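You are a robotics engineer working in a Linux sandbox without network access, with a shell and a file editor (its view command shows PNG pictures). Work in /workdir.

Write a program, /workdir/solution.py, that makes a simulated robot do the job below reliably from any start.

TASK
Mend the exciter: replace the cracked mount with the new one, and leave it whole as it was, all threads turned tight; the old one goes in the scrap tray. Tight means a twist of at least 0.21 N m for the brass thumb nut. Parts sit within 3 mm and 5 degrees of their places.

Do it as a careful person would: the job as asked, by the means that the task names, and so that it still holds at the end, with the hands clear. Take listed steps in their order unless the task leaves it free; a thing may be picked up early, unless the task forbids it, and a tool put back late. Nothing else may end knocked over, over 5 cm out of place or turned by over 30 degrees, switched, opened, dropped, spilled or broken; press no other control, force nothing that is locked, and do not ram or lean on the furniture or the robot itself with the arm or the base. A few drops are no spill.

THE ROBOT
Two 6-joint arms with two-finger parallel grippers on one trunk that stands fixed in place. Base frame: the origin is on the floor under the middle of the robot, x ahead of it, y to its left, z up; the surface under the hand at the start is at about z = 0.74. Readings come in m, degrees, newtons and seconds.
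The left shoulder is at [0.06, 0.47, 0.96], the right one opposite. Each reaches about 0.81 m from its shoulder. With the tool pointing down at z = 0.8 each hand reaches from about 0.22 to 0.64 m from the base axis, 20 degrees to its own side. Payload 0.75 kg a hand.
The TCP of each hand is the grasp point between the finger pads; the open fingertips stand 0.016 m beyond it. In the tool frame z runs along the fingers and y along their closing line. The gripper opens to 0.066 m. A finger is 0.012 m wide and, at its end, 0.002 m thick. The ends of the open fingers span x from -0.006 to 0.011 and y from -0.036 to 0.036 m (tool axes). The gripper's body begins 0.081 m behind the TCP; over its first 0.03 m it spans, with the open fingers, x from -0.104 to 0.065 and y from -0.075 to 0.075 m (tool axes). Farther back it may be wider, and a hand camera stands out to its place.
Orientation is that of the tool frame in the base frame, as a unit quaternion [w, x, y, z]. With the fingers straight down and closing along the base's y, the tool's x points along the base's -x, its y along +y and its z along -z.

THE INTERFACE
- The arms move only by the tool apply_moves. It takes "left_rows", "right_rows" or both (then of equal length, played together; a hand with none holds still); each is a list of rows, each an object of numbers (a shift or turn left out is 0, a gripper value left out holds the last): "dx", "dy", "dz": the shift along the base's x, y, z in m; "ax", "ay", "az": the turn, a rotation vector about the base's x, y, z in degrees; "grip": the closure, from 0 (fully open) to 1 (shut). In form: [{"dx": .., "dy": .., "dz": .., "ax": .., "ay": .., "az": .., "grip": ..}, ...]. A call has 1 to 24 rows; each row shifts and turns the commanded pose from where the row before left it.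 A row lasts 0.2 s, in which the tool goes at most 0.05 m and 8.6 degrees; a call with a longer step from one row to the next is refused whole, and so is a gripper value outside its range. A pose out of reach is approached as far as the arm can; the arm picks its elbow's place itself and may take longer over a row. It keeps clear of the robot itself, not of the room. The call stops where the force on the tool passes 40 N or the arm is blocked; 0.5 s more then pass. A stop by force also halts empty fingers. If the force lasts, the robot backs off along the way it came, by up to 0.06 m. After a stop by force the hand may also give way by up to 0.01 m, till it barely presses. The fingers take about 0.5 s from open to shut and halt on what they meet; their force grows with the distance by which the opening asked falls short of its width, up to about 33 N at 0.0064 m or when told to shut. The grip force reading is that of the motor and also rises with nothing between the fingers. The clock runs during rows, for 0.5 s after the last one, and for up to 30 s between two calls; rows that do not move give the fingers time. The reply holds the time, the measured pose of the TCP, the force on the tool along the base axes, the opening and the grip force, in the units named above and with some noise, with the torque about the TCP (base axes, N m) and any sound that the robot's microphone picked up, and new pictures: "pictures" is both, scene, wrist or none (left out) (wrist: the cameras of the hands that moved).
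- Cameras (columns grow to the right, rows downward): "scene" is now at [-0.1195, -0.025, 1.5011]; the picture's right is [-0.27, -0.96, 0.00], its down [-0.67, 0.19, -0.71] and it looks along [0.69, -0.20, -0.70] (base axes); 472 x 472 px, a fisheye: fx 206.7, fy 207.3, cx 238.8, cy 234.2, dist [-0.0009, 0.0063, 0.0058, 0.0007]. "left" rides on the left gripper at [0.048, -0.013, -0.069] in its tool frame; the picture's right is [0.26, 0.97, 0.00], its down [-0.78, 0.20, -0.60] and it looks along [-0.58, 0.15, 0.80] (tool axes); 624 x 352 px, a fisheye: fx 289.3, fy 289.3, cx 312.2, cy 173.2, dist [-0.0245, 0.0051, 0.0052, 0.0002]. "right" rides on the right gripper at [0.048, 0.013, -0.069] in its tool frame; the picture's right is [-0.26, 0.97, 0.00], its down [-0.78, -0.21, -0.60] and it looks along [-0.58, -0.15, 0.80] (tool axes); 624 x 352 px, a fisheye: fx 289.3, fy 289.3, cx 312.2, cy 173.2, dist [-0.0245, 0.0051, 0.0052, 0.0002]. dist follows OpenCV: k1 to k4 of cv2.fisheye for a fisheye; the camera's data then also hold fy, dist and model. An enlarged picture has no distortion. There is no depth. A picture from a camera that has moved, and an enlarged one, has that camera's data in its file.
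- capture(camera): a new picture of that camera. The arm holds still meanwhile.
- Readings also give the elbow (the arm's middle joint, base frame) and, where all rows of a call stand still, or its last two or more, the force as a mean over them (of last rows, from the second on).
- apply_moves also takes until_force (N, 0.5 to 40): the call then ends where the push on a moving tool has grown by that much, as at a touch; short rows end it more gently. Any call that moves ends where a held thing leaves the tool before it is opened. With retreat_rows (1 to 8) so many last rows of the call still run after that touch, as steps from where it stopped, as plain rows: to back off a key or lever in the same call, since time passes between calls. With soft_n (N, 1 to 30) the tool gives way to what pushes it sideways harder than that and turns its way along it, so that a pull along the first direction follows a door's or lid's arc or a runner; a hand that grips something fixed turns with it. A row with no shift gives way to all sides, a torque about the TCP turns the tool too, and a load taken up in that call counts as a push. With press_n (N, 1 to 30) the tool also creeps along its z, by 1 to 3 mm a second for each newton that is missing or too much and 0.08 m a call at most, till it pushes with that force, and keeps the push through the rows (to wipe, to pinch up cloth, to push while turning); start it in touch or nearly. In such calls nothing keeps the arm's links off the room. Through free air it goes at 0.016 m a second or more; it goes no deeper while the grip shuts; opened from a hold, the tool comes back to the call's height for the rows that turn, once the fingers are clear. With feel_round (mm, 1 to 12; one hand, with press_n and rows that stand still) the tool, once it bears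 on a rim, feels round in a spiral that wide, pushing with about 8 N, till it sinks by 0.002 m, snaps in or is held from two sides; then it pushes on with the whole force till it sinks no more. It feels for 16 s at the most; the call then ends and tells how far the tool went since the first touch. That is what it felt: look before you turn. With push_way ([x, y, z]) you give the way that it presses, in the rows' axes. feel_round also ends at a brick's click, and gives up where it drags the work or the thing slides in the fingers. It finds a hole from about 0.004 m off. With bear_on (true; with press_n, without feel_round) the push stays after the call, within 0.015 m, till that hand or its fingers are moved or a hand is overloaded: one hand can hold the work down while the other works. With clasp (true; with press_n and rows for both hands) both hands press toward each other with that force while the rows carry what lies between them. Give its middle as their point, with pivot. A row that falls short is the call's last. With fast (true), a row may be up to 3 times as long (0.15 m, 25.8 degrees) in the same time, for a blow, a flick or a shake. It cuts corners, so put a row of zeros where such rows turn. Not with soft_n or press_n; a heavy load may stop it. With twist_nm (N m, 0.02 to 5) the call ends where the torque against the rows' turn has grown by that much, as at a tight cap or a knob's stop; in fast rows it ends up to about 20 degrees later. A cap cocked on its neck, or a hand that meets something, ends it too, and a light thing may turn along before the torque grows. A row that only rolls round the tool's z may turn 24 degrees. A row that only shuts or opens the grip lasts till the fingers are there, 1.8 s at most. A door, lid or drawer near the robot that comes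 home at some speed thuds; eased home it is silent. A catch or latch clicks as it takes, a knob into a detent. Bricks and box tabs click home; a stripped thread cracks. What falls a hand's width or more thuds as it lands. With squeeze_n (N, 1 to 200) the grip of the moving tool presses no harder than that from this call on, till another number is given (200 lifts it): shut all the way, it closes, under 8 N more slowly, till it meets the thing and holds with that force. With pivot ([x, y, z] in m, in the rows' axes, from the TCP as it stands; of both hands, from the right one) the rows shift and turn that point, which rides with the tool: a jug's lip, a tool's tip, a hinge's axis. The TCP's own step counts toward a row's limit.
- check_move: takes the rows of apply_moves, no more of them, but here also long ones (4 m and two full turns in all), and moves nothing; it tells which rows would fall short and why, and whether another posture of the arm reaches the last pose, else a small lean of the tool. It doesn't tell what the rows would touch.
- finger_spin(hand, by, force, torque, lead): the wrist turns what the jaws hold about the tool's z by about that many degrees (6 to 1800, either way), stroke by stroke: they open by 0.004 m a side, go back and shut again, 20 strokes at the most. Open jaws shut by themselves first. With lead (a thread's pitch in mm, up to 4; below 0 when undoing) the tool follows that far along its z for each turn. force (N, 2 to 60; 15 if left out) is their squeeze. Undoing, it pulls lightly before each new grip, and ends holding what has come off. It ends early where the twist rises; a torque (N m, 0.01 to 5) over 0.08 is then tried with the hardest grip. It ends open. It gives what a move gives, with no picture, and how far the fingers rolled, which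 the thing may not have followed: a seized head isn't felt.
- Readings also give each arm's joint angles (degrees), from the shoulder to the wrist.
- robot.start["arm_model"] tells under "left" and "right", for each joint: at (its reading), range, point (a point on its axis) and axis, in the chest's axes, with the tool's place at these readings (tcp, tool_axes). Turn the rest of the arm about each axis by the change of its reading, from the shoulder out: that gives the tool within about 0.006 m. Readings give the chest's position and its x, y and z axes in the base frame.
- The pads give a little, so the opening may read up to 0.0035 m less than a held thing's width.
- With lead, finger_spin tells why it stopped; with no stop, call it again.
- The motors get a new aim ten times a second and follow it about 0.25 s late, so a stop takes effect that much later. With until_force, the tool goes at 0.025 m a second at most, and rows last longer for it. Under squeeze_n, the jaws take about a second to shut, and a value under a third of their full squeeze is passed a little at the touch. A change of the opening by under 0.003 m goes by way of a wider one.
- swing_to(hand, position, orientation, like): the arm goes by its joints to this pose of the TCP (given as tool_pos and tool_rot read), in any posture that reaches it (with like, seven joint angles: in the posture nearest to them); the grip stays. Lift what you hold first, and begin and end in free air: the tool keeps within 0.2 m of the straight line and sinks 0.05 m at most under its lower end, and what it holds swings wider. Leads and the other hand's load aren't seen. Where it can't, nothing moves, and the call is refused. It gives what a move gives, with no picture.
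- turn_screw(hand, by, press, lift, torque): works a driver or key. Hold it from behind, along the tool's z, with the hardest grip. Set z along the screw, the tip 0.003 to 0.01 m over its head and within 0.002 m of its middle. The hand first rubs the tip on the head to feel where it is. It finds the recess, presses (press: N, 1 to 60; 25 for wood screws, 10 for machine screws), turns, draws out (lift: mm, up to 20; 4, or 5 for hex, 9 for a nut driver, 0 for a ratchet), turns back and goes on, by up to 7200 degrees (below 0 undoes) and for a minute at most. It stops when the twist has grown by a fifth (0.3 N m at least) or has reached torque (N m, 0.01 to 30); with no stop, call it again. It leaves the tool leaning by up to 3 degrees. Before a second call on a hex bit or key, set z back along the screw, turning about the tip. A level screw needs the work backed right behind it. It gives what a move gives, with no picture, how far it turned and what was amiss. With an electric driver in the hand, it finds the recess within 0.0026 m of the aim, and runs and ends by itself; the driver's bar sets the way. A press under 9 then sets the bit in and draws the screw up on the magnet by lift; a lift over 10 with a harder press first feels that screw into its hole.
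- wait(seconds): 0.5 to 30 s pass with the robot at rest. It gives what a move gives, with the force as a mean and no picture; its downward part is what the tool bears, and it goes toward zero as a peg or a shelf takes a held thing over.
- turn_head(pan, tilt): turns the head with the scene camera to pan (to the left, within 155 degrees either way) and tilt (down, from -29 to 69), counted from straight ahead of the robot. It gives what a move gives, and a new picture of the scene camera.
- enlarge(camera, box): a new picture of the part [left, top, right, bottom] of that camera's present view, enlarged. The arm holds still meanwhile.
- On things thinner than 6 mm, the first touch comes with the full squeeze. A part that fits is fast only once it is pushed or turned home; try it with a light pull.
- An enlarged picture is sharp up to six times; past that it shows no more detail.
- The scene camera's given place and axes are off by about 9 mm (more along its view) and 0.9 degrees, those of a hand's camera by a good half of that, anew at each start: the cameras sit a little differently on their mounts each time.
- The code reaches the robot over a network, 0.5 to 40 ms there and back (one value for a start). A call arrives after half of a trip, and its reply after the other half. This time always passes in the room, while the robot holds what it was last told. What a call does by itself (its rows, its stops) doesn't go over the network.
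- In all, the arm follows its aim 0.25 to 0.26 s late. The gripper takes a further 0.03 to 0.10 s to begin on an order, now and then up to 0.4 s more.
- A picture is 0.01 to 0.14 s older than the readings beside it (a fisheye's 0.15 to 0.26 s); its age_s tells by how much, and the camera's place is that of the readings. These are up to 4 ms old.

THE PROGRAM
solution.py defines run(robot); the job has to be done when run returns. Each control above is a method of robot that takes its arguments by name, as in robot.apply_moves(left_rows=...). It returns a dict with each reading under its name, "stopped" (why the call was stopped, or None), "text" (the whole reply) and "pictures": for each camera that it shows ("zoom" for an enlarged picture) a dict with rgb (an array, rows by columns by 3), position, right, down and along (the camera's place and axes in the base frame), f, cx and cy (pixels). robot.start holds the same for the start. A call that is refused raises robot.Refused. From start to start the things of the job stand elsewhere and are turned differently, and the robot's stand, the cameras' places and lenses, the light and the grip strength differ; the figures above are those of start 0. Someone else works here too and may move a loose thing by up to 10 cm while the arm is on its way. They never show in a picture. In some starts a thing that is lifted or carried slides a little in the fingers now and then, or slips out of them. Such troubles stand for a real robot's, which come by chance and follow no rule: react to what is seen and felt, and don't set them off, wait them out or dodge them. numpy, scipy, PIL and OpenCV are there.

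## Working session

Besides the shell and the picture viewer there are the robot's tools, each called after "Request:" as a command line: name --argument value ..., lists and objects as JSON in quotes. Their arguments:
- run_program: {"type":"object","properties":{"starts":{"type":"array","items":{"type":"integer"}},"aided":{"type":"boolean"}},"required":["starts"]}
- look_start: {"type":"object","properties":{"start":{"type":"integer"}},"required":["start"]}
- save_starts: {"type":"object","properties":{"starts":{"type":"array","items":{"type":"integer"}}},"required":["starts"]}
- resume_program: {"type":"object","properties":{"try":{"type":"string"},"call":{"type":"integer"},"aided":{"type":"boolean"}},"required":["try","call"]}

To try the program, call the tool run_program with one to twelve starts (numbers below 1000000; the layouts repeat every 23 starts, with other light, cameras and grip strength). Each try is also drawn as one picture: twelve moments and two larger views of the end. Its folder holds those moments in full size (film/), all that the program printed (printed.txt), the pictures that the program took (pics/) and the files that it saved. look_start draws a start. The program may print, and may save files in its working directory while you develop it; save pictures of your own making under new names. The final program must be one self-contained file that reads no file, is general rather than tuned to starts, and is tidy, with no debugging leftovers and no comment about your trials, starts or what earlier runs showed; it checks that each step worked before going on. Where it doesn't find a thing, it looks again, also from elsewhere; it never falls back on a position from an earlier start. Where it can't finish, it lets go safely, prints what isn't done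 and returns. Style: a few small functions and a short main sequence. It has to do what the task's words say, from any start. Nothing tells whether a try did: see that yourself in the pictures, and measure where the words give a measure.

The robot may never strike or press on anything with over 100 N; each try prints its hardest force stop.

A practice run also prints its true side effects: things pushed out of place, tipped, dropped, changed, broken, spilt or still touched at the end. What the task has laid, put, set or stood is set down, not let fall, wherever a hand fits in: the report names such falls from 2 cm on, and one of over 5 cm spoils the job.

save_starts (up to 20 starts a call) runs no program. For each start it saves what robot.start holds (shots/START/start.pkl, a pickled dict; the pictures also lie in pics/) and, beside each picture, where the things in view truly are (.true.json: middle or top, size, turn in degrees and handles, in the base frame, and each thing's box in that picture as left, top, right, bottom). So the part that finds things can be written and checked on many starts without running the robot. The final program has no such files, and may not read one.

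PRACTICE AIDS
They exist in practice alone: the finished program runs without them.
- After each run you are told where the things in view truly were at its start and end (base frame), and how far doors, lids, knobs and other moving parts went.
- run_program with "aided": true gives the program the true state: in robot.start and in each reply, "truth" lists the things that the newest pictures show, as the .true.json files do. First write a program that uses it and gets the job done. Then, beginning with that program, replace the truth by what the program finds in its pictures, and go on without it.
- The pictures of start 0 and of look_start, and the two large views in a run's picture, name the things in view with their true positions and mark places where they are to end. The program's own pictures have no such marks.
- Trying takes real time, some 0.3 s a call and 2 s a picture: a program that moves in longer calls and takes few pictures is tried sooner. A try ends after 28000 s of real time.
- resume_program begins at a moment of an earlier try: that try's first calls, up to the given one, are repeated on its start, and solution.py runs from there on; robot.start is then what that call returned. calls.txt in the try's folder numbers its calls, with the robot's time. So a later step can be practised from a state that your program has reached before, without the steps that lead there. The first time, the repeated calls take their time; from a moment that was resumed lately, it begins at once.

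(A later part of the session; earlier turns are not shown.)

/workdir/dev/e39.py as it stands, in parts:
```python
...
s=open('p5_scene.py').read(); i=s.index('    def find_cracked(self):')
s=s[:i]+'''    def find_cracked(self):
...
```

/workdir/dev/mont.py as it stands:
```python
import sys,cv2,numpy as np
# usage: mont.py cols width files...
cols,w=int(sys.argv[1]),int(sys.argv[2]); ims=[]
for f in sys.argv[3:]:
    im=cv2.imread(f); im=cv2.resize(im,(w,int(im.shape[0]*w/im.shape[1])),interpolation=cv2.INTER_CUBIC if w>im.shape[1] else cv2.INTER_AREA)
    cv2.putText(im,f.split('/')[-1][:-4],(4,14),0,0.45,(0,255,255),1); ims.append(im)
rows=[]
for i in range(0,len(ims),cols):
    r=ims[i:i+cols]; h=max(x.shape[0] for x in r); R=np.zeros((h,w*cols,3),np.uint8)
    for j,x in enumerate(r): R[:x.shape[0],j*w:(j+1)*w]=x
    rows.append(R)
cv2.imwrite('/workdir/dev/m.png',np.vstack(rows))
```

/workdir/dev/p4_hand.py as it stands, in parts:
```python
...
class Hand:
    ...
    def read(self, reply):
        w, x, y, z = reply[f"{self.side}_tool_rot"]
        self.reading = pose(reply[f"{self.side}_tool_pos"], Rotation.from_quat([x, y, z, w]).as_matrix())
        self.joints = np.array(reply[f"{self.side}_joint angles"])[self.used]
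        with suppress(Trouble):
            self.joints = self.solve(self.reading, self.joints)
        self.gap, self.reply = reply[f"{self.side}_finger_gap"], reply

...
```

View /workdir/dev/m.png

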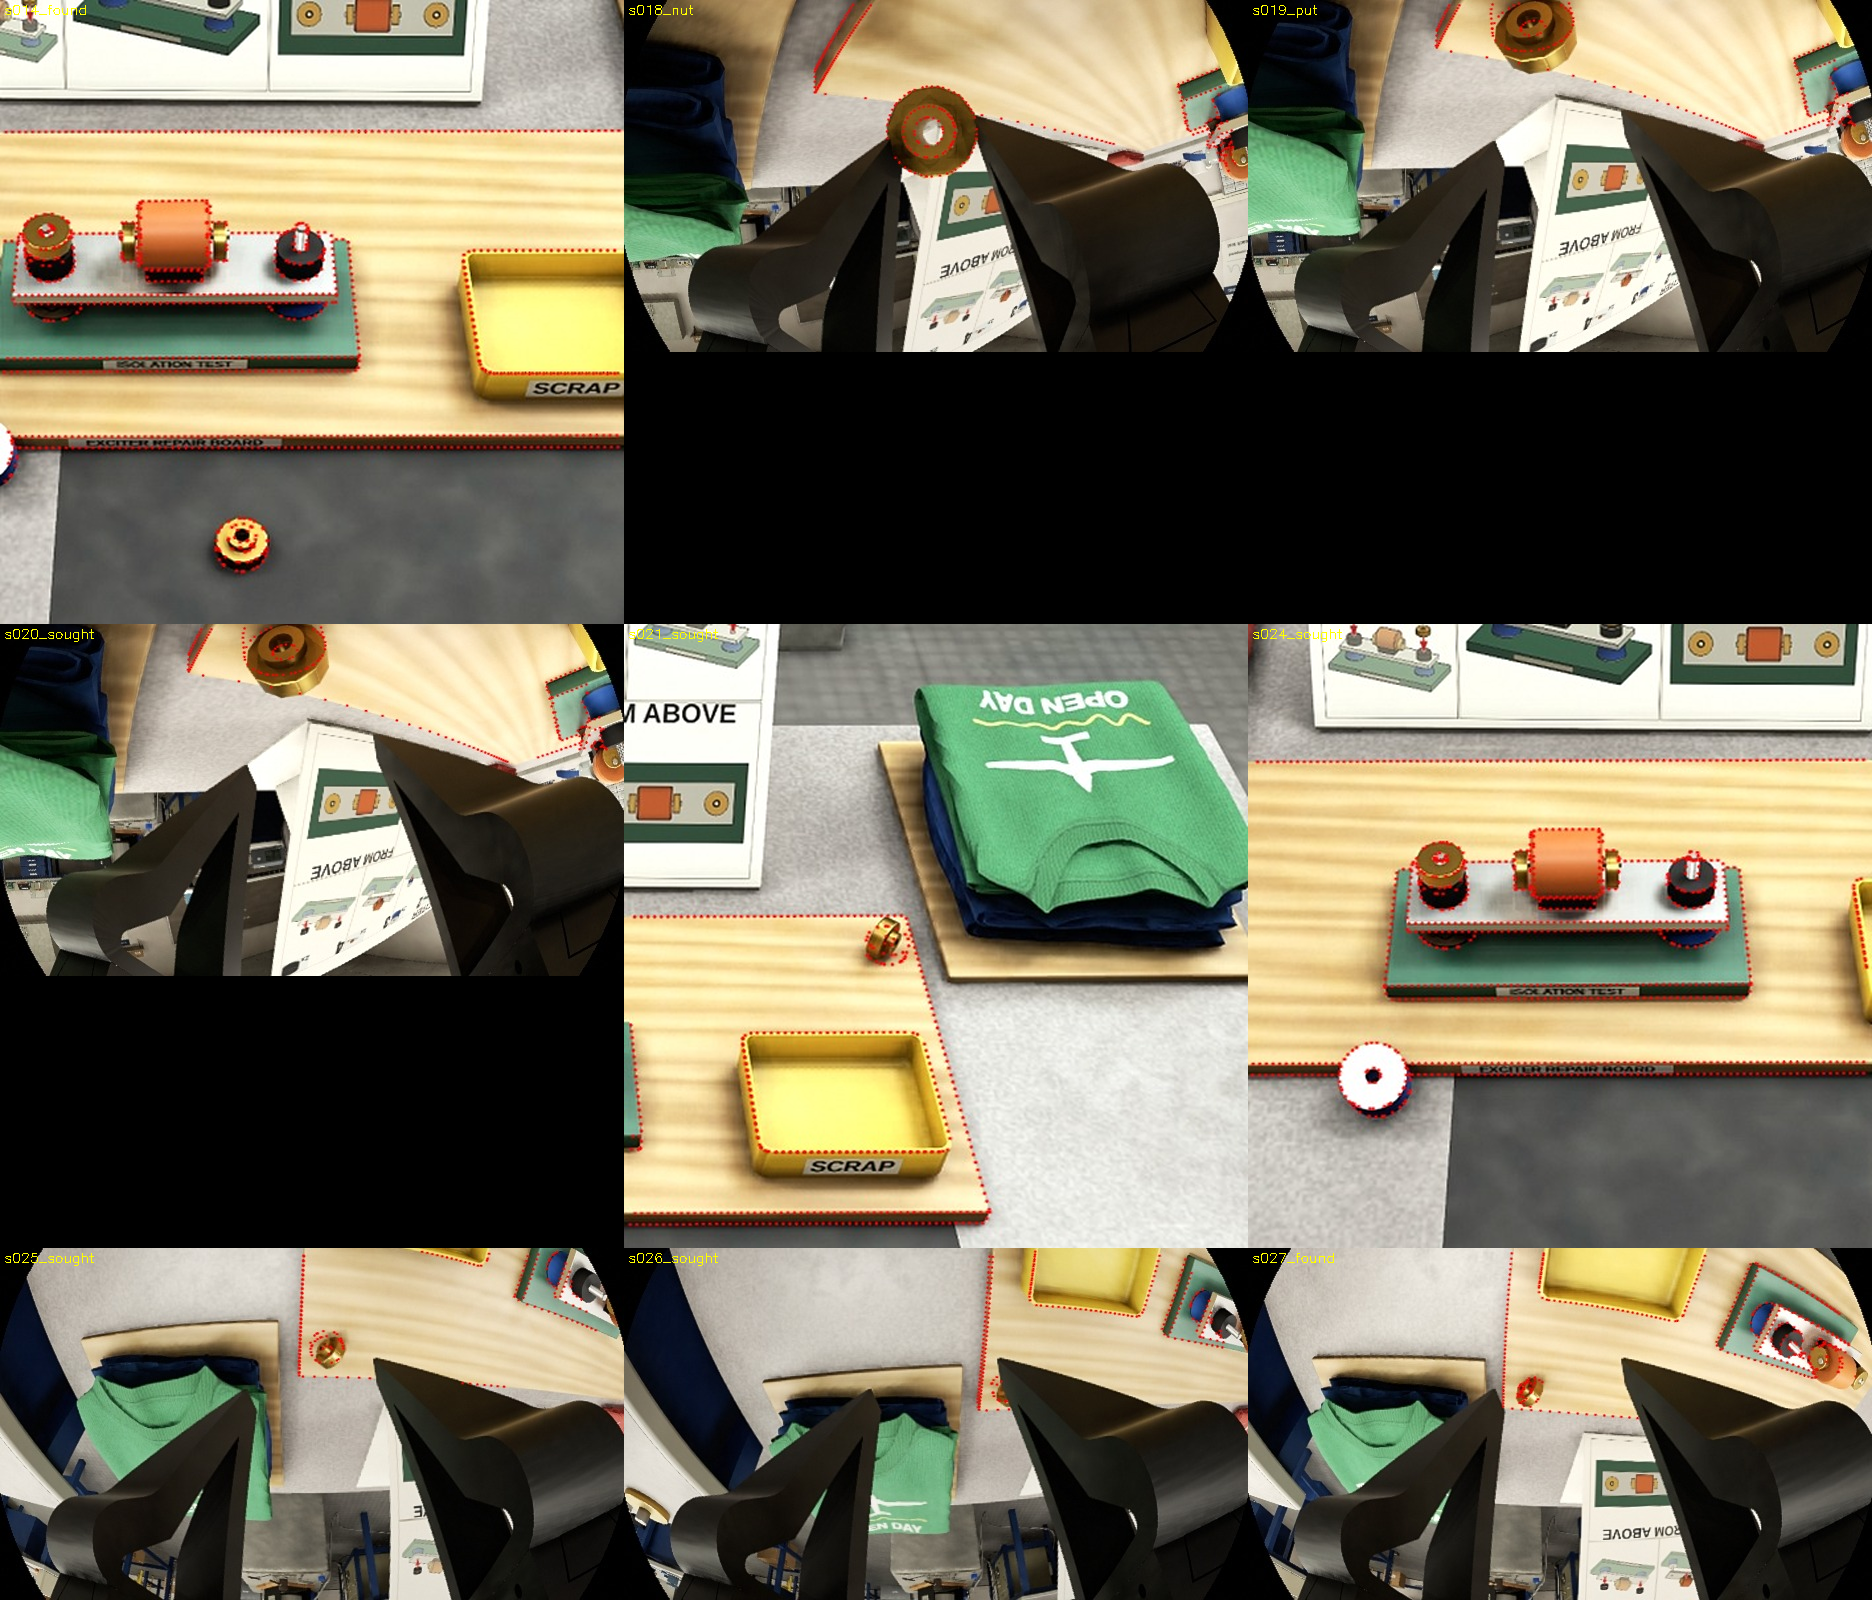

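```bash
cd /workdir/runs; awk '/left the tool/{f=1} f' 042_start208/notes.txt | grep -v '^   settle\|^   mv\|seek' | cut -c1-200 | head -70; ls 042_start208/*.jpg | tr '\n' ' '
```

```text
STOPPED stopped in row 9 (left hand): the held thing left the tool; the commanded pose is now the measured one
TROUBLE screw_on the left hand was stopped in row 9 (left hand): the held thing left the tool; the commanded pose is now the measured one
  shot 100
PLAN left nut [1.1 79.8 78.8] 5.16 left 15 -33.94 -39.33
look left [0.2 -0.0 0.1 -0.2 0.1 0.1] 0.81
  locate left nut [0.2 1.2 -0.1 -0.0 0.0 0.0] -> [-36.6 171.3 -0.1] 0.80
  shot 101
look left [-0.4 0.7 0.1 -0.1 -0.0 0.1] 0.63
  locate left nut [0.1 0.2 -0.1 -0.0 0.0 -0.0] -> [-36.5 171.5 -0.1] 0.86
  shot 102
at l tip [-35.8 170.9 5.7] z [12.6 -8.3] F [-7.0 4.6 3.3] Tz 0.05 gap 43.80 0.10 q6 -2.2 t 1215.5 
shut l tip [-35.6 170.6 5.8] z [12.4 -8.3] F [-9.7 5.2 2.3] Tz -0.02 gap 28.60 32.30 q6 -2.4 t 1216.9 
lifted l tip [-35.7 170.2 114.8] z [12.0 -8.1] F [-1.4 0.1 -7.1] Tz 0.03 gap 28.60 32.70 q6 -2.4 t 1220.9 
look left [0.1 -0.5 -0.1 0.1 -0.3 -0.1] 0.87
  locate left nut [0.6 -0.7 0.0 -1.2 0.2 0.0] -> [-35.8 170.1 109.4] 0.88
  shot 103
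look left [-0.4 -0.9 0.3 0.1 0.1 0.1] 0.73
  locate bed [0.0 0.1 -0.0 -0.0 -0.0 0.1] -> [1.5 1.8 -0.2] 0.66
  locate left nut [0.3 0.0 -0.2 0.2 -0.2 -0.0] -> [2.9 78.1 102.6] 0.78
  shot 104
look left [-0.2 -0.2 0.3 0.2 0.1 0.1] 0.76
  locate bed [-0.0 0.0 0.0 0.0 -0.0 -0.1] -> [1.5 1.8 -0.1] 0.69
  locate left nut [-0.2 0.0 0.2 -0.1 0.1 -0.0] -> [1.8 79.4 82.4] 0.81
  shot 105
  WHERE [0.7 -0.5 3.6] [-0.0 -0.2] -5.87 F [2.2 -3.0 4.3] gap 28.60 1232.70
   feel 0 [-1.8 0.7 -2.5 -0.0 0.1 0.3] [0.0 0.0] [6.1 -5.0 -0.2]
   feel 1 [-2.0 1.6 -6.8 -0.2 -0.3 -0.3] [-0.0 0.0] [5.5 -6.1 -3.1]
look left [0.1 0.0 0.5 0.1 0.1 0.1] 0.76
  locate bed [0.0 0.0 -0.0 0.0 -0.0 -0.0] -> [1.5 1.9 -0.2] 0.70
  locate left nut [0.0 0.4 -0.3 1.7 0.0 0.0] -> [0.2 81.2 71.8] 0.78
  shot 106
  WHERE [-0.9 1.2 -6.9] [-0.3 -1.5] -5.97 F [5.3 -5.7 -3.6] gap 28.60 1236.60
look left [-0.1 0.3 0.1 0.0 0.1 0.1] 0.73
  locate bed [-0.1 -0.0 0.0 0.0 -0.0 -0.1] -> [1.4 1.8 -0.1] 0.63
  locate left nut [-0.6 0.8 1.8 1.1 0.5 0.0] -> [1.1 80.8 68.2] 0.76
  shot 107
  WHERE [-0.0 0.8 -10.6] [-0.6 -0.8] -6.01 F [8.0 -7.5 4.3] gap 28.80 1241.20
  locate bed [-0.2 0.3 0.1 0.0 0.0 0.1] -> [1.2 2.1 -0.0] 0.65
look left [-0.2 -0.0 -0.2 -0.0 -0.2 -0.0] 0.76
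  locate bed [0.0 0.0 0.1 0.0 -0.0 0.0] -> [1.3 2.1 0.1] 0.67
  locate left nut [-0.1 0.2 0.4 -0.0 -0.0 -0.0] -> [0.6 80.4 68.4] 0.84
  GAUGE left nut 7.40
  shot 108
look left [0.2 -0.1 0.0 -0.0 0.0 -0.0] 0.76
  locate bed [0.1 -0.1 -0.1 -0.0 -0.0 0.0] -> [1.3 2.0 0.0] 0.69
  shot 109
look left [0.1 -0.2 0.2 0.1 -0.0 -0.1] 0.71
  locate bed [-0.0 0.0 0.0 -0.0 -0.0 -0.0] -> [1.3 2.0 0.1] 0.64
  shot 110
at l tip [-0.1 80.0 69.8] z [4.8 -4.0] F [2.8 -3.0 0.9] Tz 0.04 gap 43.60 0.00 q6 -2.6 t 1262.4 
  stroke l tip [1.0 79.9 70.0] z [5.0 -4.0] F [5.7 -7.5 3.9] Tz 0.09 gap 27.80 9.00 q6 -51.4 t 1266.2 
     TRUE bed [494.0 23.0] -91.00 nut 828.00 249.00
  stroke l tip [1.0 80.3 70.6] z [5.0 -4.0] F [-7.4 5.5 0.1] Tz 0.06 gap 27.90 11.20 q6 -52.2 t 1270.8 
     TRUE bed [494.0 23.0] -91.00 nut 827.00 159.00
  stroke l tip [1.0 79.9 71.5] z [5.0 -4.1] F [4.4 -5.6 5.4] Tz 0.06 gap 27.90 11.00 q6 -52.3 t 1275.4 
     TRUE bed [494.0 23.0] -91.00 nut 827.00 68.00
  stroke l tip [1.2 79.9 71.0] z [5.0 -4.2] F [8.9 -8.6 5.3] Tz 0.06 gap 27.80 10.40 q6 -52.8 t 1279.8 
     TRUE bed [494.0 23.0] -91.00 nut 827.00 338.00
  stroke l tip [1.1 79.8 70.8] z [5.0 -4.2] F [-0.7 -1.0 1.6] Tz 0.04 gap 27.80 10.80 q6 -52.5 t 1284.4 
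     TRUE bed [494.0 23.0] -91.00 nut 826.00 248.00
  locate bed [0.2 -0.5 0.1 -0.0 0.0 -0.3] -> [1.5 1.5 0.1] 0.70
look left [0.1 0.0 -0.1 -0.1 0.1 0.0] 0.78
  locate bed [-0.0 0.0 0.0 -0.0 0.0 0.0] -> [1.5 1.5 0.2] 0.71
  locate left nut [-0.3 0.5 -1.2 -0.1 -0.1 0.0] -> [1.1 80.1 67.2] 0.72
  GAUGE left nut 6.19
  shot 111
  stroke l tip [1.0 78.6 72.9] z [5.0 -4.3] F [-14.0 10.8 0.0] Tz 0.04 gap 28.10 10.20 q6 -51.2 t 1292.4 
     TRUE bed [494.0 23.0] -91.00 nut 826.00 159.00
  stroke l tip [1.3 80.0 70.8] z [4.8 -4.2] F [2.6 -4.2 1.6] Tz 0.10 gap 28.00 10.30 q6 -52.9 t 1297.0 
     TRUE bed [494.0 23.0] -91.00 nut 826.00 68.00
042_start208/s001_sought.jpg 042_start208/s002_found.jpg 042_start208/s003_found.jpg 042_start208/s004_bed.jpg 042_start208/s005_bed.jpg 042_start208/s006_gauge.jpg 042_start208/s007_gauge.jpg 042_start208/s008_gauge.jpg 042_start208/s009_gauge.jpg 042_start208/s010_gauge.jpg 042_start208/s011_gauge.jpg 042_start208/s012_bed.jpg 042_start208/s013_bed.jpg 042_start208/s014_nut.jpg 042_start208/s015_nut.jpg 042_start208/s016_put.jpg 042_start208/s017_bed.jpg 042_start208/s018_bed.jpg 042_start208/s019_bush.jpg 042_start208/s020_bush.jpg 042_start208/s021_put.jpg 042_start208/s022_bed.jpg 042_start208/s023_bed.jpg 042_start208/s024_gauge.jpg 042_start208/s025_gauge.jpg 042_start208/s026_gauge.jpg 042_start208/s027_gauge.jpg 042_start208/s028_gauge.jpg 042_start208/s029_gauge.jpg 042_start208/s030_bed.jpg 042_start208/s031_bed.jpg 042_start208/s032_nut.jpg 042_start208/s033_nut.jpg 042_start208/s034_put.jpg 042_start208/s035_bed.jpg 042_start208/s036_bed.jpg 042_start208/s037_bush.jpg 042_start208/s038_bush.jpg 042_start208/s039_put.jpg 042_start208/s040_bed.jpg 042_start208/s041_bed.jpg 042_start208/s042_found.jpg 042_start208/s043_platform.jpg 042_start208/s044_platform.jpg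 042_start208/s045_platform.jpg 042_start208/s046_platform.jpg 042_start208/s047_put.jpg 042_start208/s048_mounts.jpg 042_start208/s049_bed.jpg 042_start208/s050_bed.jpg 042_start208/s051_found.jpg 042_start208/s052_mount.jpg 042_start208/s053_mount.jpg 042_start208/s054_mount.jpg 042_start208/s055_mount.jpg 042_start208/s056_mount.jpg 042_start208/s057_put.jpg 042_start208/s058_mount.jpg 042_start208/s059_mount.jpg 042_start208/s060_mount.jpg 042_start208/s061_mount.jpg 042_start208/s062_put.jpg 042_start208/s063_mount.jpg 042_start208/s064_mount.jpg 042_start208/s065_mount.jpg 042_start208/s066_mount.jpg 042_start208/s067_mount.jpg 042_start208/s068_mount.jpg 042_start208/s069_found.jpg 042_start208/s070_mount.jpg 042_start208/s071_mount.jpg 042_start208/s072_mount.jpg 042_start208/s073_mount.jpg 042_start208/s074_mount.jpg 042_start208/s075_mount.jpg 042_start208/s076_mount.jpg 042_start208/s077_gauge.jpg 042_start208/s078_platform.jpg 042_start208/s079_platform.jpg 042_start208/s080_platform.jpg 042_start208/s081_platform.jpg 042_start208/s082_platform.jpg 042_start208/s083_platform.jpg 042_start208/s084_platform.jpg 042_start208/s085_platform.jpg 042_start208/s086_gauge.jpg 042_start208/s087_lost.jpg 042_start208/s088_sought.jpg 042_start208/s089_found.jpg 042_start208/s090_bush.jpg 042_start208/s091_bush.jpg 042_start208/s092_bush.jpg 042_start208/s093_bush.jpg 042_start208/s094_bush.jpg 042_start208/s095_bush.jpg 042_start208/s096_bush.jpg 042_start208/s097_gauge.jpg 042_start208/s098_nut.jpg 042_start208/s099_nut.jpg 042_start208/s100_found.jpg 042_start208/s101_nut.jpg 042_start208/s102_nut.jpg 042_start208/s103_nut.jpg 042_start208/s104_nut.jpg 042_start208/s105_nut.jpg 042_start208/s106_nut.jpg 042_start208/s107_nut.jpg 042_start208/s108_gauge.jpg 042_start208/s109_bed.jpg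 042_start208/s110_bed.jpg 042_start208/s111_gauge.jpg 042_start208/s112_gauge.jpg 042_start208/s113_gauge.jpg 042_start208/s114_gauge.jpg 042_start208/s115_gauge.jpg 042_start208/s116_gauge.jpg 042_start208/s117_bush.jpg 042_start208/s118_bush.jpg 042_start208/s119_bush.jpg 042_start208/s120_bush.jpg 042_start208/s121_bush.jpg 042_start208/s122_bush.jpg 042_start208/s123_bush.jpg 042_start208/s124_gauge.jpg 042_start208/s125_nut.jpg 042_start208/s126_nut.jpg 042_start208/s127_found.jpg 042_start208/s128_lost.jpg 042_start208/s129_sought.jpg 042_start208/s130_sought.jpg 042_start208/s131_sought.jpg 042_start208/s132_sought.jpg 042_start208/s133_sought.jpg 042_start208/s134_sought.jpg 042_start208/s135_sought.jpg 042_start208/s136_sought.jpg 042_start208/s137_found.jpg 042_start208/s138_nut.jpg 042_start208/s139_nut.jpg 042_start208/s140_nut.jpg 042_start208/s141_lost.jpg 042_start208/s142_sought.jpg 042_start208/s143_sought.jpg 042_start208/s144_sought.jpg 042_start208/s145_found.jpg 042_start208/s146_lost.jpg 042_start208/s147_sought.jpg 042_start208/s148_sought.jpg 042_start208/s149_sought.jpg 042_start208/s150_found.jpg 042_start208/s151_lost.jpg 042_start208/s152_sought.jpg 042_start208/s153_sought.jpg 042_start208/s154_sought.jpg 042_start208/s155_found.jpg 042_start208/s156_lost.jpg 042_start208/s157_sought.jpg 042_start208/s158_sought.jpg 042_start208/s159_sought.jpg 042_start208/s160_found.jpg 042_start208/s161_lost.jpg 042_start208/s162_sought.jpg 042_start208/s163_sought.jpg 042_start208/s164_sought.jpg 042_start208/s165_found.jpg 042_start208/s166_lost.jpg 042_start208/s167_sought.jpg 042_start208/s168_sought.jpg 042_start208/s169_sought.jpg 042_start208/s170_found.jpg 042_start208/s171_lost.jpg 
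```

```bash
cd /workdir/runs; cat > ../dev/drops.py <<'E'
import sys,glob,re
for d in sorted(glob.glob('0[3-9]*_start*')):
    try: L=open(d+'/notes.txt').read().split('\n')
    except Exception: continue
    for i,l in enumerate(L):
        if l.startswith('STOPPED') and 'left the tool' in l:
            plan=[x for x in L[:i] if x.startswith('PLAN')]
            last=[x for x in L[max(0,i-8):i] if not x.startswith(('   mv','   settle'))][-1:]
            seeks=[]
            for x in L[i:]:
                if x.startswith('  seek'): seeks.append(x)
                if x.startswith(('PLAN','STEP')): break
            best=max(seeks[-5:],key=lambda s: float(s.split('[')[0].split()[-1])) if seeks else ''
            nxt=[x for x in L[i:] if x.startswith('PLAN')][:2]
            print(d, '|', plan[-1][5:22] if plan else '', '|', (last or [''])[0][:8], l[18:26], '|', len(seeks)//5, best[7:], '|', [n.split(']')[1] for n in nxt])
E
python ../dev/drops.py
```

```text
030_start11 | left nut [1.6 78. | shut l t  row 14  | 1 left nut 0.42 0.86 [-17.6 221.7 -0.0] 0.00 | [' 5.18 left 15 -30.06 -41.60', ' 19.76 left -38.00 30.43 -74.78']
030_start11 | left nut [1.6 78. |   stroke  row 6 ( | 0  | [' 5.35 right 15 23.42 43.14', ' 5.25 right 15 30.11 43.23']
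033_start5 |  | C 42 q6   row 1 ( | 0  | []
034_start0 | new mount [2.9 78 | shut l t  row 14  | 1 new mount 0.52 0.95 [-53.8 241.3 -0.0] 0.00 | [' 3.11 left 30 -9.41 -47.43', ' 3.12 left 30 -70.02 -47.43']
034_start0 | new mount [2.9 78 | shut l t  row 10  | 1 new mount 0.49 0.95 [-59.1 238.9 -0.0] 0.00 | [' 3.12 left 30 -70.02 -47.43', ' 4.67 right 15 74.66 90.33']
034_start12 | platform [2.1 -0. | shut l t  row 14  | 1 platform 0.36 0.82 [79.5 188.4 0.0] 0.00 | [' 4.99 left 25 -46.80 -89.98', ' 5.95 left 15 -47.98 -25.39']
035_start13 | left nut [-0.0 18 | shut l t  row 9 ( | 1 left nut 0.36 0.71 [-14.3 46.1 46.0] 0.00 | [' 12.71 left 10 -88.46 -31.83', ' 22.71 left 44.00 -103.13 30.02']
036_start1 | platform [100.0 2 | shut l t  row 8 ( | 69 platform 0.25 0.86 [1.7 0.9 37.9] 0.00 | [' 5.84 left 35 -90.59 -75.00', ' 0.69 left 20 -37.84 -28.42']
036_start14 | platform [1.3 2.3 | shut r t  row 14  | 1 platform 0.31 0.82 [108.8 -225.1 0.1] 0.00 | [' 8.77 right 10 77.37 90.31', ' 5.87 left 20 -32.89 -46.86']
036_start14 | left nut [0.2 79. | shut l t  row 8 ( | 1 left nut 0.42 0.89 [1.2 182.1 -0.0] 0.00 | [' 5.91 left 20 -39.53 -46.89', ' 6.32 right 15 28.92 38.26']
036_start2 | new mount [-30.0  | shut l t  row 8 ( | 1 new mount 0.45 0.84 [-113.8 39.1 -3.4] 22.16 | [' 3.90 left 23.50 3.98 -31.17', ' 0.55 left 20 -46.08 -42.58']
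036_start4 | new mount [20.0 3 | shut l t  row 8 ( | 1 new mount 0.45 0.97 [-109.7 254.1 -2.4] 25.49 | [' 3.94 left 16.67 2.25 -18.95', ' 0.64 left 15 -18.94 -41.23']
037_start12 | new mount [3.5 78 | shut l t  row 14  | 1 new mount 0.48 0.91 [-87.9 250.5 -0.0] 0.00 | [' 0.75 left 15 6.16 -25.22', ' 6.64 left 30 -14.82 -90.14']
037_start5 | platform [4.5 -0. | shut l t  row 8 ( | 1 platform 0.27 0.81 [105.1 168.0 0.0] 0.00 | [' 22.74 left 25 -62.79 -91.07', ' 5.20 left 15 -17.66 -39.18']
038_start107 | left nut [-20.0 1 |   shot 3  row 11  | 1 left nut 0.47 0.92 [-25.9 170.3 -0.0] 0.00 | [' 9.68 left 10 -39.45 -38.89', ' 9.76 left 15 -44.58 -25.27']
039_start155 | left bush [40.0 3 | shut l t  row 8 ( | 1 left bush 0.33 0.96 [4.8 78.7 46.0] 0.00 | [' 9.70 left 10 -41.77 -18.93', ' 4.80 left 25 -91.01 -60.00']
039_start155 | right nut [2.2 -7 |      TRU  row 14  | 0  | []
041_start120 | left nut [-0.0 18 | shut l t  row 9 ( | 1 left nut 0.45 0.86 [-63.4 154.8 -0.0] 0.00 | [' 19.73 left -38.00 22.98 15.00', ' 9.93 left -24.33 1.70 19.34']
041_start171 | left nut [-30.0 3 | shut l t  row 9 ( | 1 left nut 0.29 0.91 [2.4 78.7 67.5] 0.00 | [' 5.79 left 15 -25.84 -50.14', ' 9.87 left 10 -25.85 12.50']
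041_start180 | platform [-26.3 - | shut l t  row 9 ( | 2 platform 0.25 0.85 [80.1 167.5 0.1] 0.00 | [' 10.68 left 25 -45.29 -76.72', ' 5.36 left 15 -27.83 -44.58']
042_start174 | right nut [80.0 - | shut r t  row 9 ( | 1 right nut 0.57 0.84 [-171.6 -39.4 3.0] 180.00 | [' 27.64 right -31.17 120.06 48.27', ' 96.40 right -3.83 58.63 48.27']
042_start180 | left nut [-0.0 18 |   shot 3  row 9 ( | 1 left nut 0.43 0.90 [2.1 159.9 0.0] 0.00 | [' 9.68 left 10 -33.75 -32.05', ' 9.78 left 15 -40.25 -27.77']
042_start208 | left nut [1.1 79. | shut l t  row 9 ( | 1 left nut 0.40 0.90 [-36.8 170.0 0.0] 0.00 | [' 5.16 left 15 -33.94 -39.33', ' 5.38 right 15 23.76 45.02']
042_start208 | right nut [2.3 -7 | shut r t  row 12  | 1 right nut 0.23 0.83 [40.7 -198.1 16.4] 88.74 | [' 43.22 right 23.50 -0.86 -15.87', ' 56.72 right 37.17 2.75 -15.87']
042_start217 | right nut [70.0 2 | shut l t  row 9 ( | 1 right nut 0.29 0.87 [9.0 -77.3 61.0] 0.00 | [' 6.56 left 20 -39.93 -7.82', ' 11.67 left 20 -39.93 -4.15']
```

```bash
cd /workdir/runs; awk '/shot 125$/{f=1} f' 042_start208/notes.txt | grep -v '^   settle\|seek' | cut -c1-200 | head -90; python ../dev/mont.py 3 624 042_start208/s12{6,7,8}* 042_start208/s13{7,8,9}* 042_start208/s14{0,1,5}*
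```

```text
  shot 125
   mv r - short [-0.1 -0.0 -0.1 0.2 0.0 -0.2] ways [1.0 -1.0] dq [4.5 -2.5] q3 70 sag [-1.8 -0.2 -0.3] fr [1.4 0.3 0.2] miss [0.8 0.3 0.9 0.2 -0.1 0.0] 
look right [0.5 0.0 -0.2 -0.0 0.1 -0.1] 0.70
  locate right nut [0.5 -0.2 -0.1 -0.0 0.0 0.0] -> [82.0 -200.5 -0.2] 0.84
  shot 126
   mv r - short [-0.1 -0.1 -0.1 0.2 0.0 -0.2] ways [1.0 -1.0] dq [1.9 0.0] q3 70 sag [-1.8 -0.2 -0.3] fr [1.4 0.3 0.2] miss [0.4 0.1 0.8 0.1 0.0 0.1] 
at r tip [81.7 -200.6 4.0] z [12.7 7.5] F [-11.4 -7.1 3.7] Tz -0.05 gap 44.40 0.10 q6 3.1 t 1513.0 
shut r tip [82.0 -200.5 4.0] z [12.7 7.5] F [-11.0 -5.8 2.6] Tz -0.04 gap 26.70 33.10 q6 3.1 t 1514.3 
STOPPED stopped in row 12 (right hand): the held thing left the tool; the commanded pose is now the measured one
TROUBLE screw_on the right hand was stopped in row 12 (right hand): the held thing left the tool; the commanded pose is now the measured one
   mv r - short [-0.0 -0.1 0.0 0.1 -0.1 0.1] ways [-1.0 -1.0] dq [-1.7 -3.3] q3 62 sag [-1.8 -0.2 -0.3] fr [1.4 0.3 0.2] miss [0.3 -0.0 0.8 0.2 -0.1 -0.1] 
   mv r S short [-0.0 0.2 -0.9 0.2 0.7 -0.1] ways [0.0 -1.0] dq [-0.2 -5.1] q3 56 sag [-1.8 -0.4 -0.1] fr [1.4 0.4 0.3] miss [0.5 0.4 2.4 0.7 -0.9 0.1] 
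   mv r - short [-0.1 0.0 0.0 0.2 0.3 -0.0] ways [-1.0 1.0] dq [-57.9 64.1] q3 121 sag [-1.8 -0.4 -0.1] fr [1.4 0.4 0.3] miss [-1.2 0.1 -0.3 0.1 0.4 -0.1] 
  shot 127
SPOT right nut 76.17 [-60.0 -150.0] 0.00
PLAN right nut [-60.0 -150.0 0.0] 43.22 right 23.50 -0.86 -15.87
   mv r - short [-0.1 -0.0 0.2 -0.1 0.1 -0.2] ways [1.0 -1.0] dq [48.9 -33.9] q3 87 sag [-1.8 -0.3 -0.1] fr [1.4 0.4 0.3] miss [-0.1 -1.8 -0.9 -0.3 0.1 0.1] 
   mv r - short [0.0 -0.2 0.3 -0.4 -0.3 0.3] ways [1.0 1.0] dq [3.8 1.9] q3 89 sag [-1.8 -0.3 -0.1] fr [1.4 0.4 0.4] miss [0.2 -0.2 0.9 0.1 -0.3 0.1] 
look right [-0.2 1.7 0.8 -0.6 -0.0 0.0] 0.68
  locate right nut [0.1 -1.2 -0.2 0.5 1.8 0.4] -> [40.7 -199.4 16.2] 0.47
  locate right nut [4.9 -3.5 -0.7 1.1 -7.7 -4.4] -> [45.5 -201.7 15.8] 0.53
  shot 128
TROUBLE screw_on the right nut is not where it was
   mv r - short [0.0 -0.0 0.3 -0.2 -0.3 -0.0] ways [-1.0 -1.0] dq [-6.4 -4.6] q3 85 sag [-1.8 -0.2 -0.2] fr [1.4 0.4 0.3] miss [-0.2 -0.3 -1.0 -0.1 -0.1 0.2] 
   mv r - short [0.0 -0.1 0.2 -0.2 -0.2 0.3] ways [-1.0 -1.0] dq [-1.8 -3.1] q3 82 sag [-1.9 -0.1 -0.2] fr [1.4 0.3 0.3] miss [-0.1 -0.5 -0.1 -0.0 -0.1 -0.1] 
   mv r - short [-0.0 -0.0 -0.3 0.2 0.6 -0.1] ways [-1.0 1.0] dq [-44.4 40.3] q3 121 sag [-1.9 -0.2 -0.1] fr [1.4 0.3 0.4] miss [-0.8 0.4 1.9 0.1 0.3 0.1] 
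check_bed 0.84 [-0.1 0.3 -0.4 0.1 -0.1 -0.0]
  shot 129
  shot 130
  shot 131
  shot 132
  shot 133
   mv r - short [0.2 0.1 0.0 0.0 0.1 0.2] ways [1.0 -1.0] dq [38.4 -30.2] q3 92 sag [-1.9 -0.2 -0.1] fr [1.4 0.3 0.4] miss [-1.2 1.1 -0.9 -0.0 0.2 0.0] 
look right [-0.6 -0.6 0.0 0.0 0.1 0.1] 0.66
  shot 134
   mv r - short [0.0 -0.1 0.2 0.3 0.0 -0.2] ways [-1.0 1.0] dq [-12.6 18.2] q3 110 sag [-1.9 -0.2 -0.1] fr [1.4 0.3 0.4] miss [-1.4 0.4 -0.5 0.2 0.2 0.0] 
look right [0.1 -1.9 1.3 -0.1 0.1 0.0] 0.65
  shot 135
   mv r - short [0.0 0.5 -0.5 0.1 0.1 -0.2] ways [1.0 -1.0] dq [9.9 -13.9] q3 96 sag [-1.8 -0.3 -0.1] fr [1.4 0.4 0.4] miss [1.5 1.9 -0.6 0.1 0.0 0.1] 
look right [-0.0 -0.7 0.4 0.3 0.2 0.1] 0.64
  shot 136
   mv r - short [0.0 0.1 -0.0 0.2 -0.2 -0.2] ways [1.0 -1.0] dq [5.5 -8.3] q3 88 sag [-1.7 -0.3 -0.1] fr [1.4 0.4 0.4] miss [0.2 1.1 -0.2 0.2 -0.0 0.2] 
look right [0.6 1.2 -0.8 0.1 0.0 -0.1] 0.80
  shot 137
SPOT right nut 89.50 [-60.0 -150.0] 0.00
PLAN right nut [-60.0 -150.0 0.0] 56.72 right 37.17 2.75 -15.87
   mv r - short [-0.1 0.2 0.0 0.5 -0.1 -0.5] ways [1.0 -1.0] dq [4.2 11.7] q3 99 sag [-1.7 -0.3 -0.1] fr [1.5 0.4 0.4] miss [-0.6 -0.6 -2.7 -0.1 0.4 0.1] 
   mv r - short [-0.1 0.1 -0.3 0.1 0.1 -0.1] ways [1.0 1.0] dq [6.2 1.9] q3 101 sag [-1.7 -0.4 -0.1] fr [1.5 0.3 0.3] miss [1.5 0.1 0.4 -0.0 -0.1 -0.1] 
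look right [0.1 0.7 -1.1 0.2 -0.3 0.3] 0.57
  locate right nut [-0.6 0.4 -0.8 0.0 1.5 0.0] -> [41.7 -201.1 14.2] 0.54
  shot 138
   mv r - short [-0.0 0.1 -0.2 0.3 0.3 -0.5] ways [1.0 -1.0] dq [4.9 -3.7] q3 97 sag [-1.6 -0.5 0.0] fr [1.5 0.4 0.3] miss [0.5 -0.8 -0.2 -0.4 0.1 -0.0] 
look right [-0.4 0.5 0.3 -0.2 0.1 -0.5] 0.56
  locate right nut [1.1 -0.6 1.9 -1.5 -4.5 -0.1] -> [42.8 -201.7 16.1] 0.58
  shot 139
   mv r - short [0.1 1.0 0.4 0.9 -0.1 0.6] ways [1.0 -1.0] dq [3.3 -0.8] q3 97 sag [-1.4 -0.4 -0.0] fr [1.6 0.3 0.3] miss [-6.1 -3.0 -12.8 -0.1 1.5 -0.9] 
TROUBLE screw_on a pose is out of the right arm's reach
   mv r - short [-0.1 0.3 -0.5 0.1 0.2 -0.2] ways [-1.0 -1.0] dq [-15.9 -2.8] q3 95 sag [-1.3 -0.5 0.0] fr [1.6 0.4 0.3] miss [2.0 0.2 -0.3 -0.1 0.0 -0.1] 
   mv r - short [-0.0 0.0 0.1 -0.1 -0.2 -0.0] ways [-1.0 -1.0] dq [-2.6 -2.3] q3 93 sag [-1.3 -0.5 -0.0] fr [1.6 0.4 0.3] miss [0.3 0.2 -0.3 0.0 -0.1 0.1] 
   mv r - short [0.2 0.0 -0.1 -0.2 0.0 0.1] ways [-1.0 1.0] dq [-40.2 28.1] q3 121 sag [-1.3 -0.5 -0.0] fr [1.6 0.4 0.3] miss [0.3 0.4 0.4 -0.2 -0.1 0.1] 
check_bed 0.85 [0.0 0.2 -0.0 -0.0 -0.0 -0.0]
SPOT right nut 86.86 [-60.0 -150.0] 0.00
PLAN right nut [-60.0 -150.0 0.0] 54.20 right 37.17 2.65 -15.87
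   mv r - short [-0.1 -0.4 -0.0 0.4 0.3 -0.9] ways [1.0 -1.0] dq [45.6 -22.3] q3 99 sag [-1.4 -0.5 0.1] fr [1.5 0.4 0.3] miss [0.3 -0.8 3.3 -0.2 -0.1 0.2] 
   mv r - short [-0.1 -0.4 0.1 -0.3 0.2 -0.1] ways [1.0 1.0] dq [6.1 1.4] q3 101 sag [-1.5 -0.5 0.1] fr [1.5 0.4 0.3] miss [0.9 -0.9 3.5 -0.1 -0.4 0.1] 
look right [0.4 1.3 -0.8 -0.2 -0.2 -0.1] 0.46
  locate right nut [-1.1 0.7 -0.8 1.6 1.6 -0.0] -> [41.7 -201.0 15.3] 0.69
  shot 140
   mv r - short [-0.1 -0.1 0.1 -0.1 -0.1 0.1] ways [1.0 -1.0] dq [4.4 -3.3] q3 97 sag [-1.5 -0.4 0.1] fr [1.5 0.4 0.3] miss [0.3 -0.2 0.9 0.1 -0.1 -0.0] 
look right [1.5 -0.1 -0.2 -0.1 0.0 -0.0] 0.41
  locate right nut [0.0 0.0 0.0 0.0 0.0 0.0] -> [41.7 -201.0 15.3] 0.00
  locate right nut [0.0 0.0 0.0 0.0 0.0 0.0] -> [41.7 -201.0 15.3] 0.00
  shot 141
TROUBLE screw_on the right nut is not where it was
   mv r - short [0.0 0.2 0.1 -0.5 0.0 0.6] ways [-1.0 -1.0] dq [-12.4 -3.8] q3 93 sag [-1.5 -0.4 0.1] fr [1.4 0.3 0.3] miss [0.1 -1.0 -2.3 -0.3 -0.0 -0.2] 
   mv r - short [0.0 0.0 0.0 -0.1 -0.1 0.2] ways [-1.0 -1.0] dq [-2.5 -2.4] q3 91 sag [-1.5 -0.4 0.0] fr [1.4 0.3 0.3] miss [0.1 0.4 -0.3 0.1 -0.1 0.0] 
   mv r - short [0.1 -0.1 0.1 -0.1 0.1 0.3] ways [-1.0 1.0] dq [-41.2 30.4] q3 121 sag [-1.5 -0.4 0.1] fr [1.4 0.3 0.3] miss [-0.6 -0.2 0.2 -0.1 0.0 -0.3] 
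check_bed 0.84 [-0.0 -0.0 -0.0 0.0 0.0 0.0]
  shot 142
  shot 143
  shot 144
  shot 145
SPOT right nut 90.40 [-60.0 -150.0] 0.00
PLAN right nut [-60.0 -150.0 0.0] 57.74 right 37.17 2.86 -15.87
   mv r - short [-0.1 -0.1 0.0 -0.4 -0.1 0.0] ways [1.0 -1.0] dq [45.3 -21.9] q3 100 sag [-1.5 -0.4 0.0] fr [1.4 0.3 0.3] miss [1.3 -0.9 1.5 -0.1 -0.3 0.1] 
   mv r - short [-0.1 -0.1 -0.1 0.2 -0.1 -0.7] ways [1.0 1.0] dq [6.1 1.7] q3 101 sag [-1.6 -0.4 0.0] fr [1.4 0.3 0.3] miss [1.0 0.5 1.5 -0.0 -0.1 0.4] 
look right [0.3 -0.3 -0.3 -0.2 0.0 -0.1] 0.48
  locate right nut [-4.2 2.9 -4.4 -1.1 1.7 0.0] -> [37.3 -197.7 10.6] 0.34
  locate right nut [0.0 0.0 0.0 0.0 0.0 0.0] -> [41.6 -200.7 15.0] 0.00
  shot 146
```

View /workdir/dev/m.png

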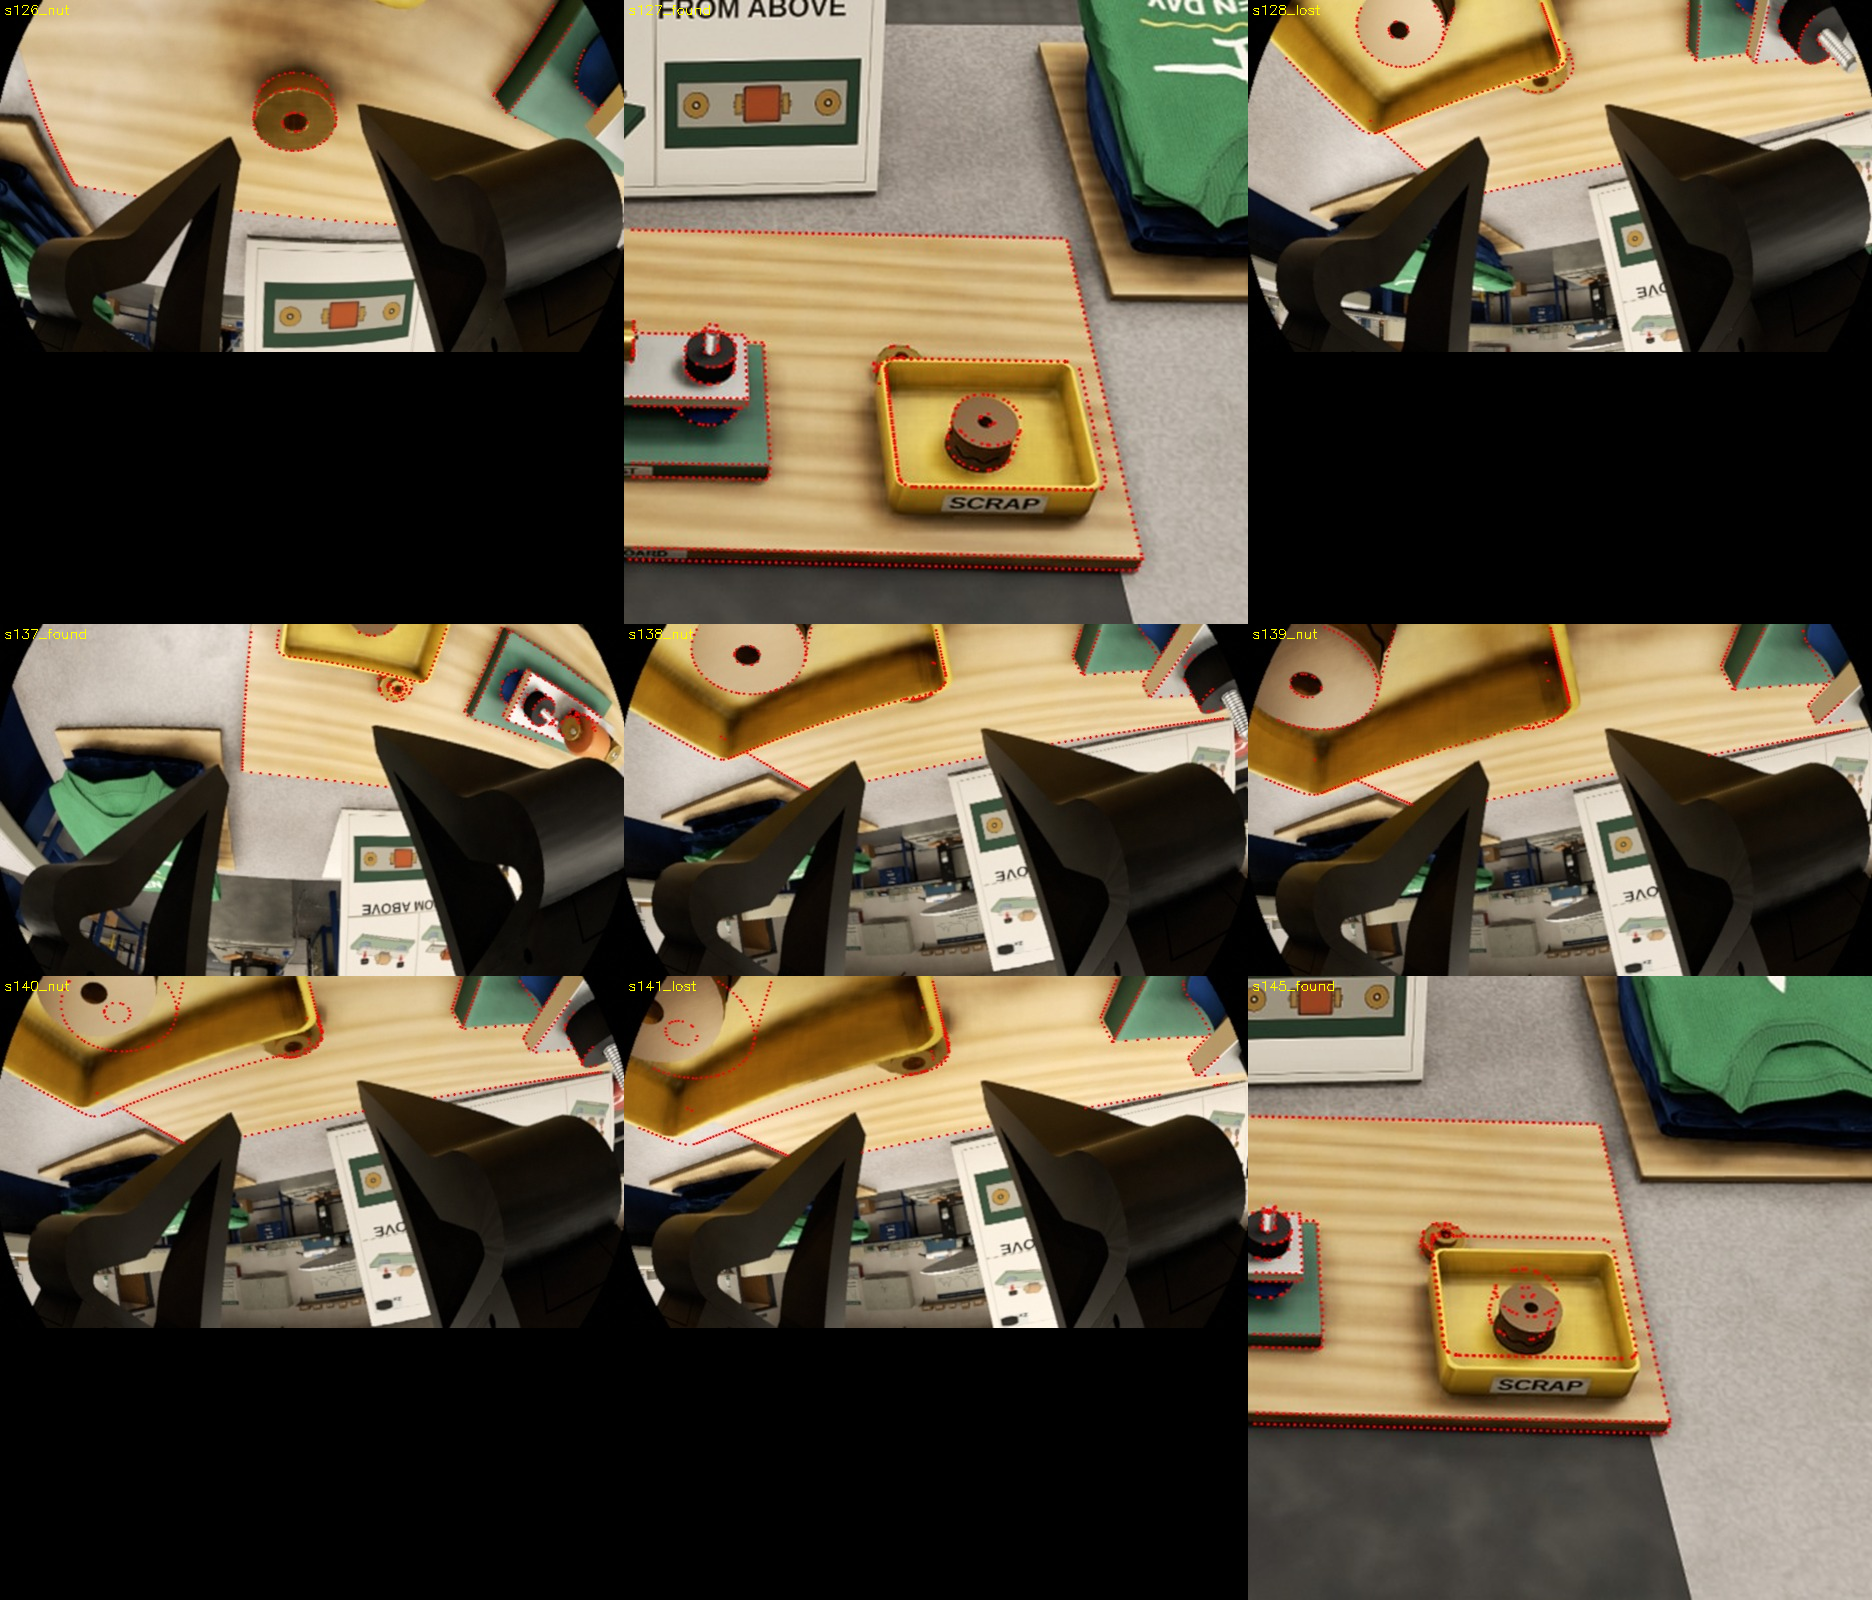

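```bash
cd /workdir/dev; cat t16.py; cat ed.py; ls ../shots | tr '\n' ' '; mkdir -p bak042; cp p[0-9]_*.py bak042/
```

```text
# offline dry run of the planner over the known layouts
import json, pickle, sys, glob
for f in sorted(glob.glob('p[0-9]_*.py')): exec(open(f).read())
def note(*a): pass
class R: pass
def world(s):
    r=R(); r.start=pickle.load(open(f'/workdir/shots/{s}/start.pkl','rb'))
    T=json.load(open(f'/workdir/shots/{s}/pics/000_scene.true.json'))['things']
    bed=[t for t in T if t['name']=='exciter bed'][0]
    W=pose([*bed['centre'][:2],0.752],turn([0,0,bed['yaw']+90]))
    sc=Scene(r)
    for h in sc.hands: h.base=inv(W)
    m=max([t for t in T if t['name']=='mount'],key=lambda t:norm(np.subtract(t['centre'],bed['centre'])))
    sc.spare.set(pose(carry(inv(W),m['centre'])*[1,1,0]),None); sc.tray.set(pose((-.025,-.245,0)),None); sc.parts+=[sc.spare,sc.tray]
    return sc,bed
def d(p): return '%d,%d%s'%(*(p.place[:2,3]*1e3).round(), '^' if p.place[2,3]>.01 else '')
def c(sc,p,end): w=plan(sc,p,p.frame(),end); return '%d%s%d'%(w.cost,w.hand.side[0],w.lean)+(' s%.0f,%.0f'%tuple(1e3*w.hand.stretch(hold_at(w.hand,p,grip_point(p,f),h,w.lean)) for f,h in ((p.frame(),w.take),(end,w.put))) if p.kind=='platform' else '') if w.hand else 'X'
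for s in map(int,sys.argv[1:]):
    sc,bed=world(s); line=f'{s:2} {bed["centre"][:2]} {bed["yaw"]:.0f}'
    st=list(zip(STUDS.values(),sc.nuts,sc.bushes))
    for y,n,b in st[::-1]:
        for p in (n,b):
            kept=[parking(sc,sc.platform,over_stud(sc,0))]; pl=parking(sc,p,over_stud(sc,y),kept); line+=f' |{d(pl)} {c(sc,p,pl.place)}'; p.set(pl.place,None)
    p=sc.platform; pl=parking(sc,p,over_stud(sc,0)); line+=f' |P {d(pl)} {c(sc,p,pl.place)}'; p.set(pl.place,None); line+='/'+c(sc,p,over_stud(sc,0))
    for p,end in ((sc.mounts[0],sc.tray.frame()@pose((0,0,.004))),(sc.spare,over_stud(sc,.078))):
        line+=' |M'
        if plan(sc,p,p.frame(),end).cost>=25:
            pl=parking(sc,p,end); line+=f' {d(pl)} {c(sc,p,pl.place)}'; p.set(pl.place,None)
        line+=' '+c(sc,p,end); p.set(end,None)
    print(line,flush=True)
def sub(f,a,b):
    f='/workdir/dev/'+f; s=open(f).read(); assert s.count(a)==1,(f,a,s.count(a)); open(f,'w').write(s.replace(a,b))
0 1 10 11 12 127 13 14 15 16 17 18 19 2 23 24 25 3 33 35 4 46 47 5 6 7 8 9 
```

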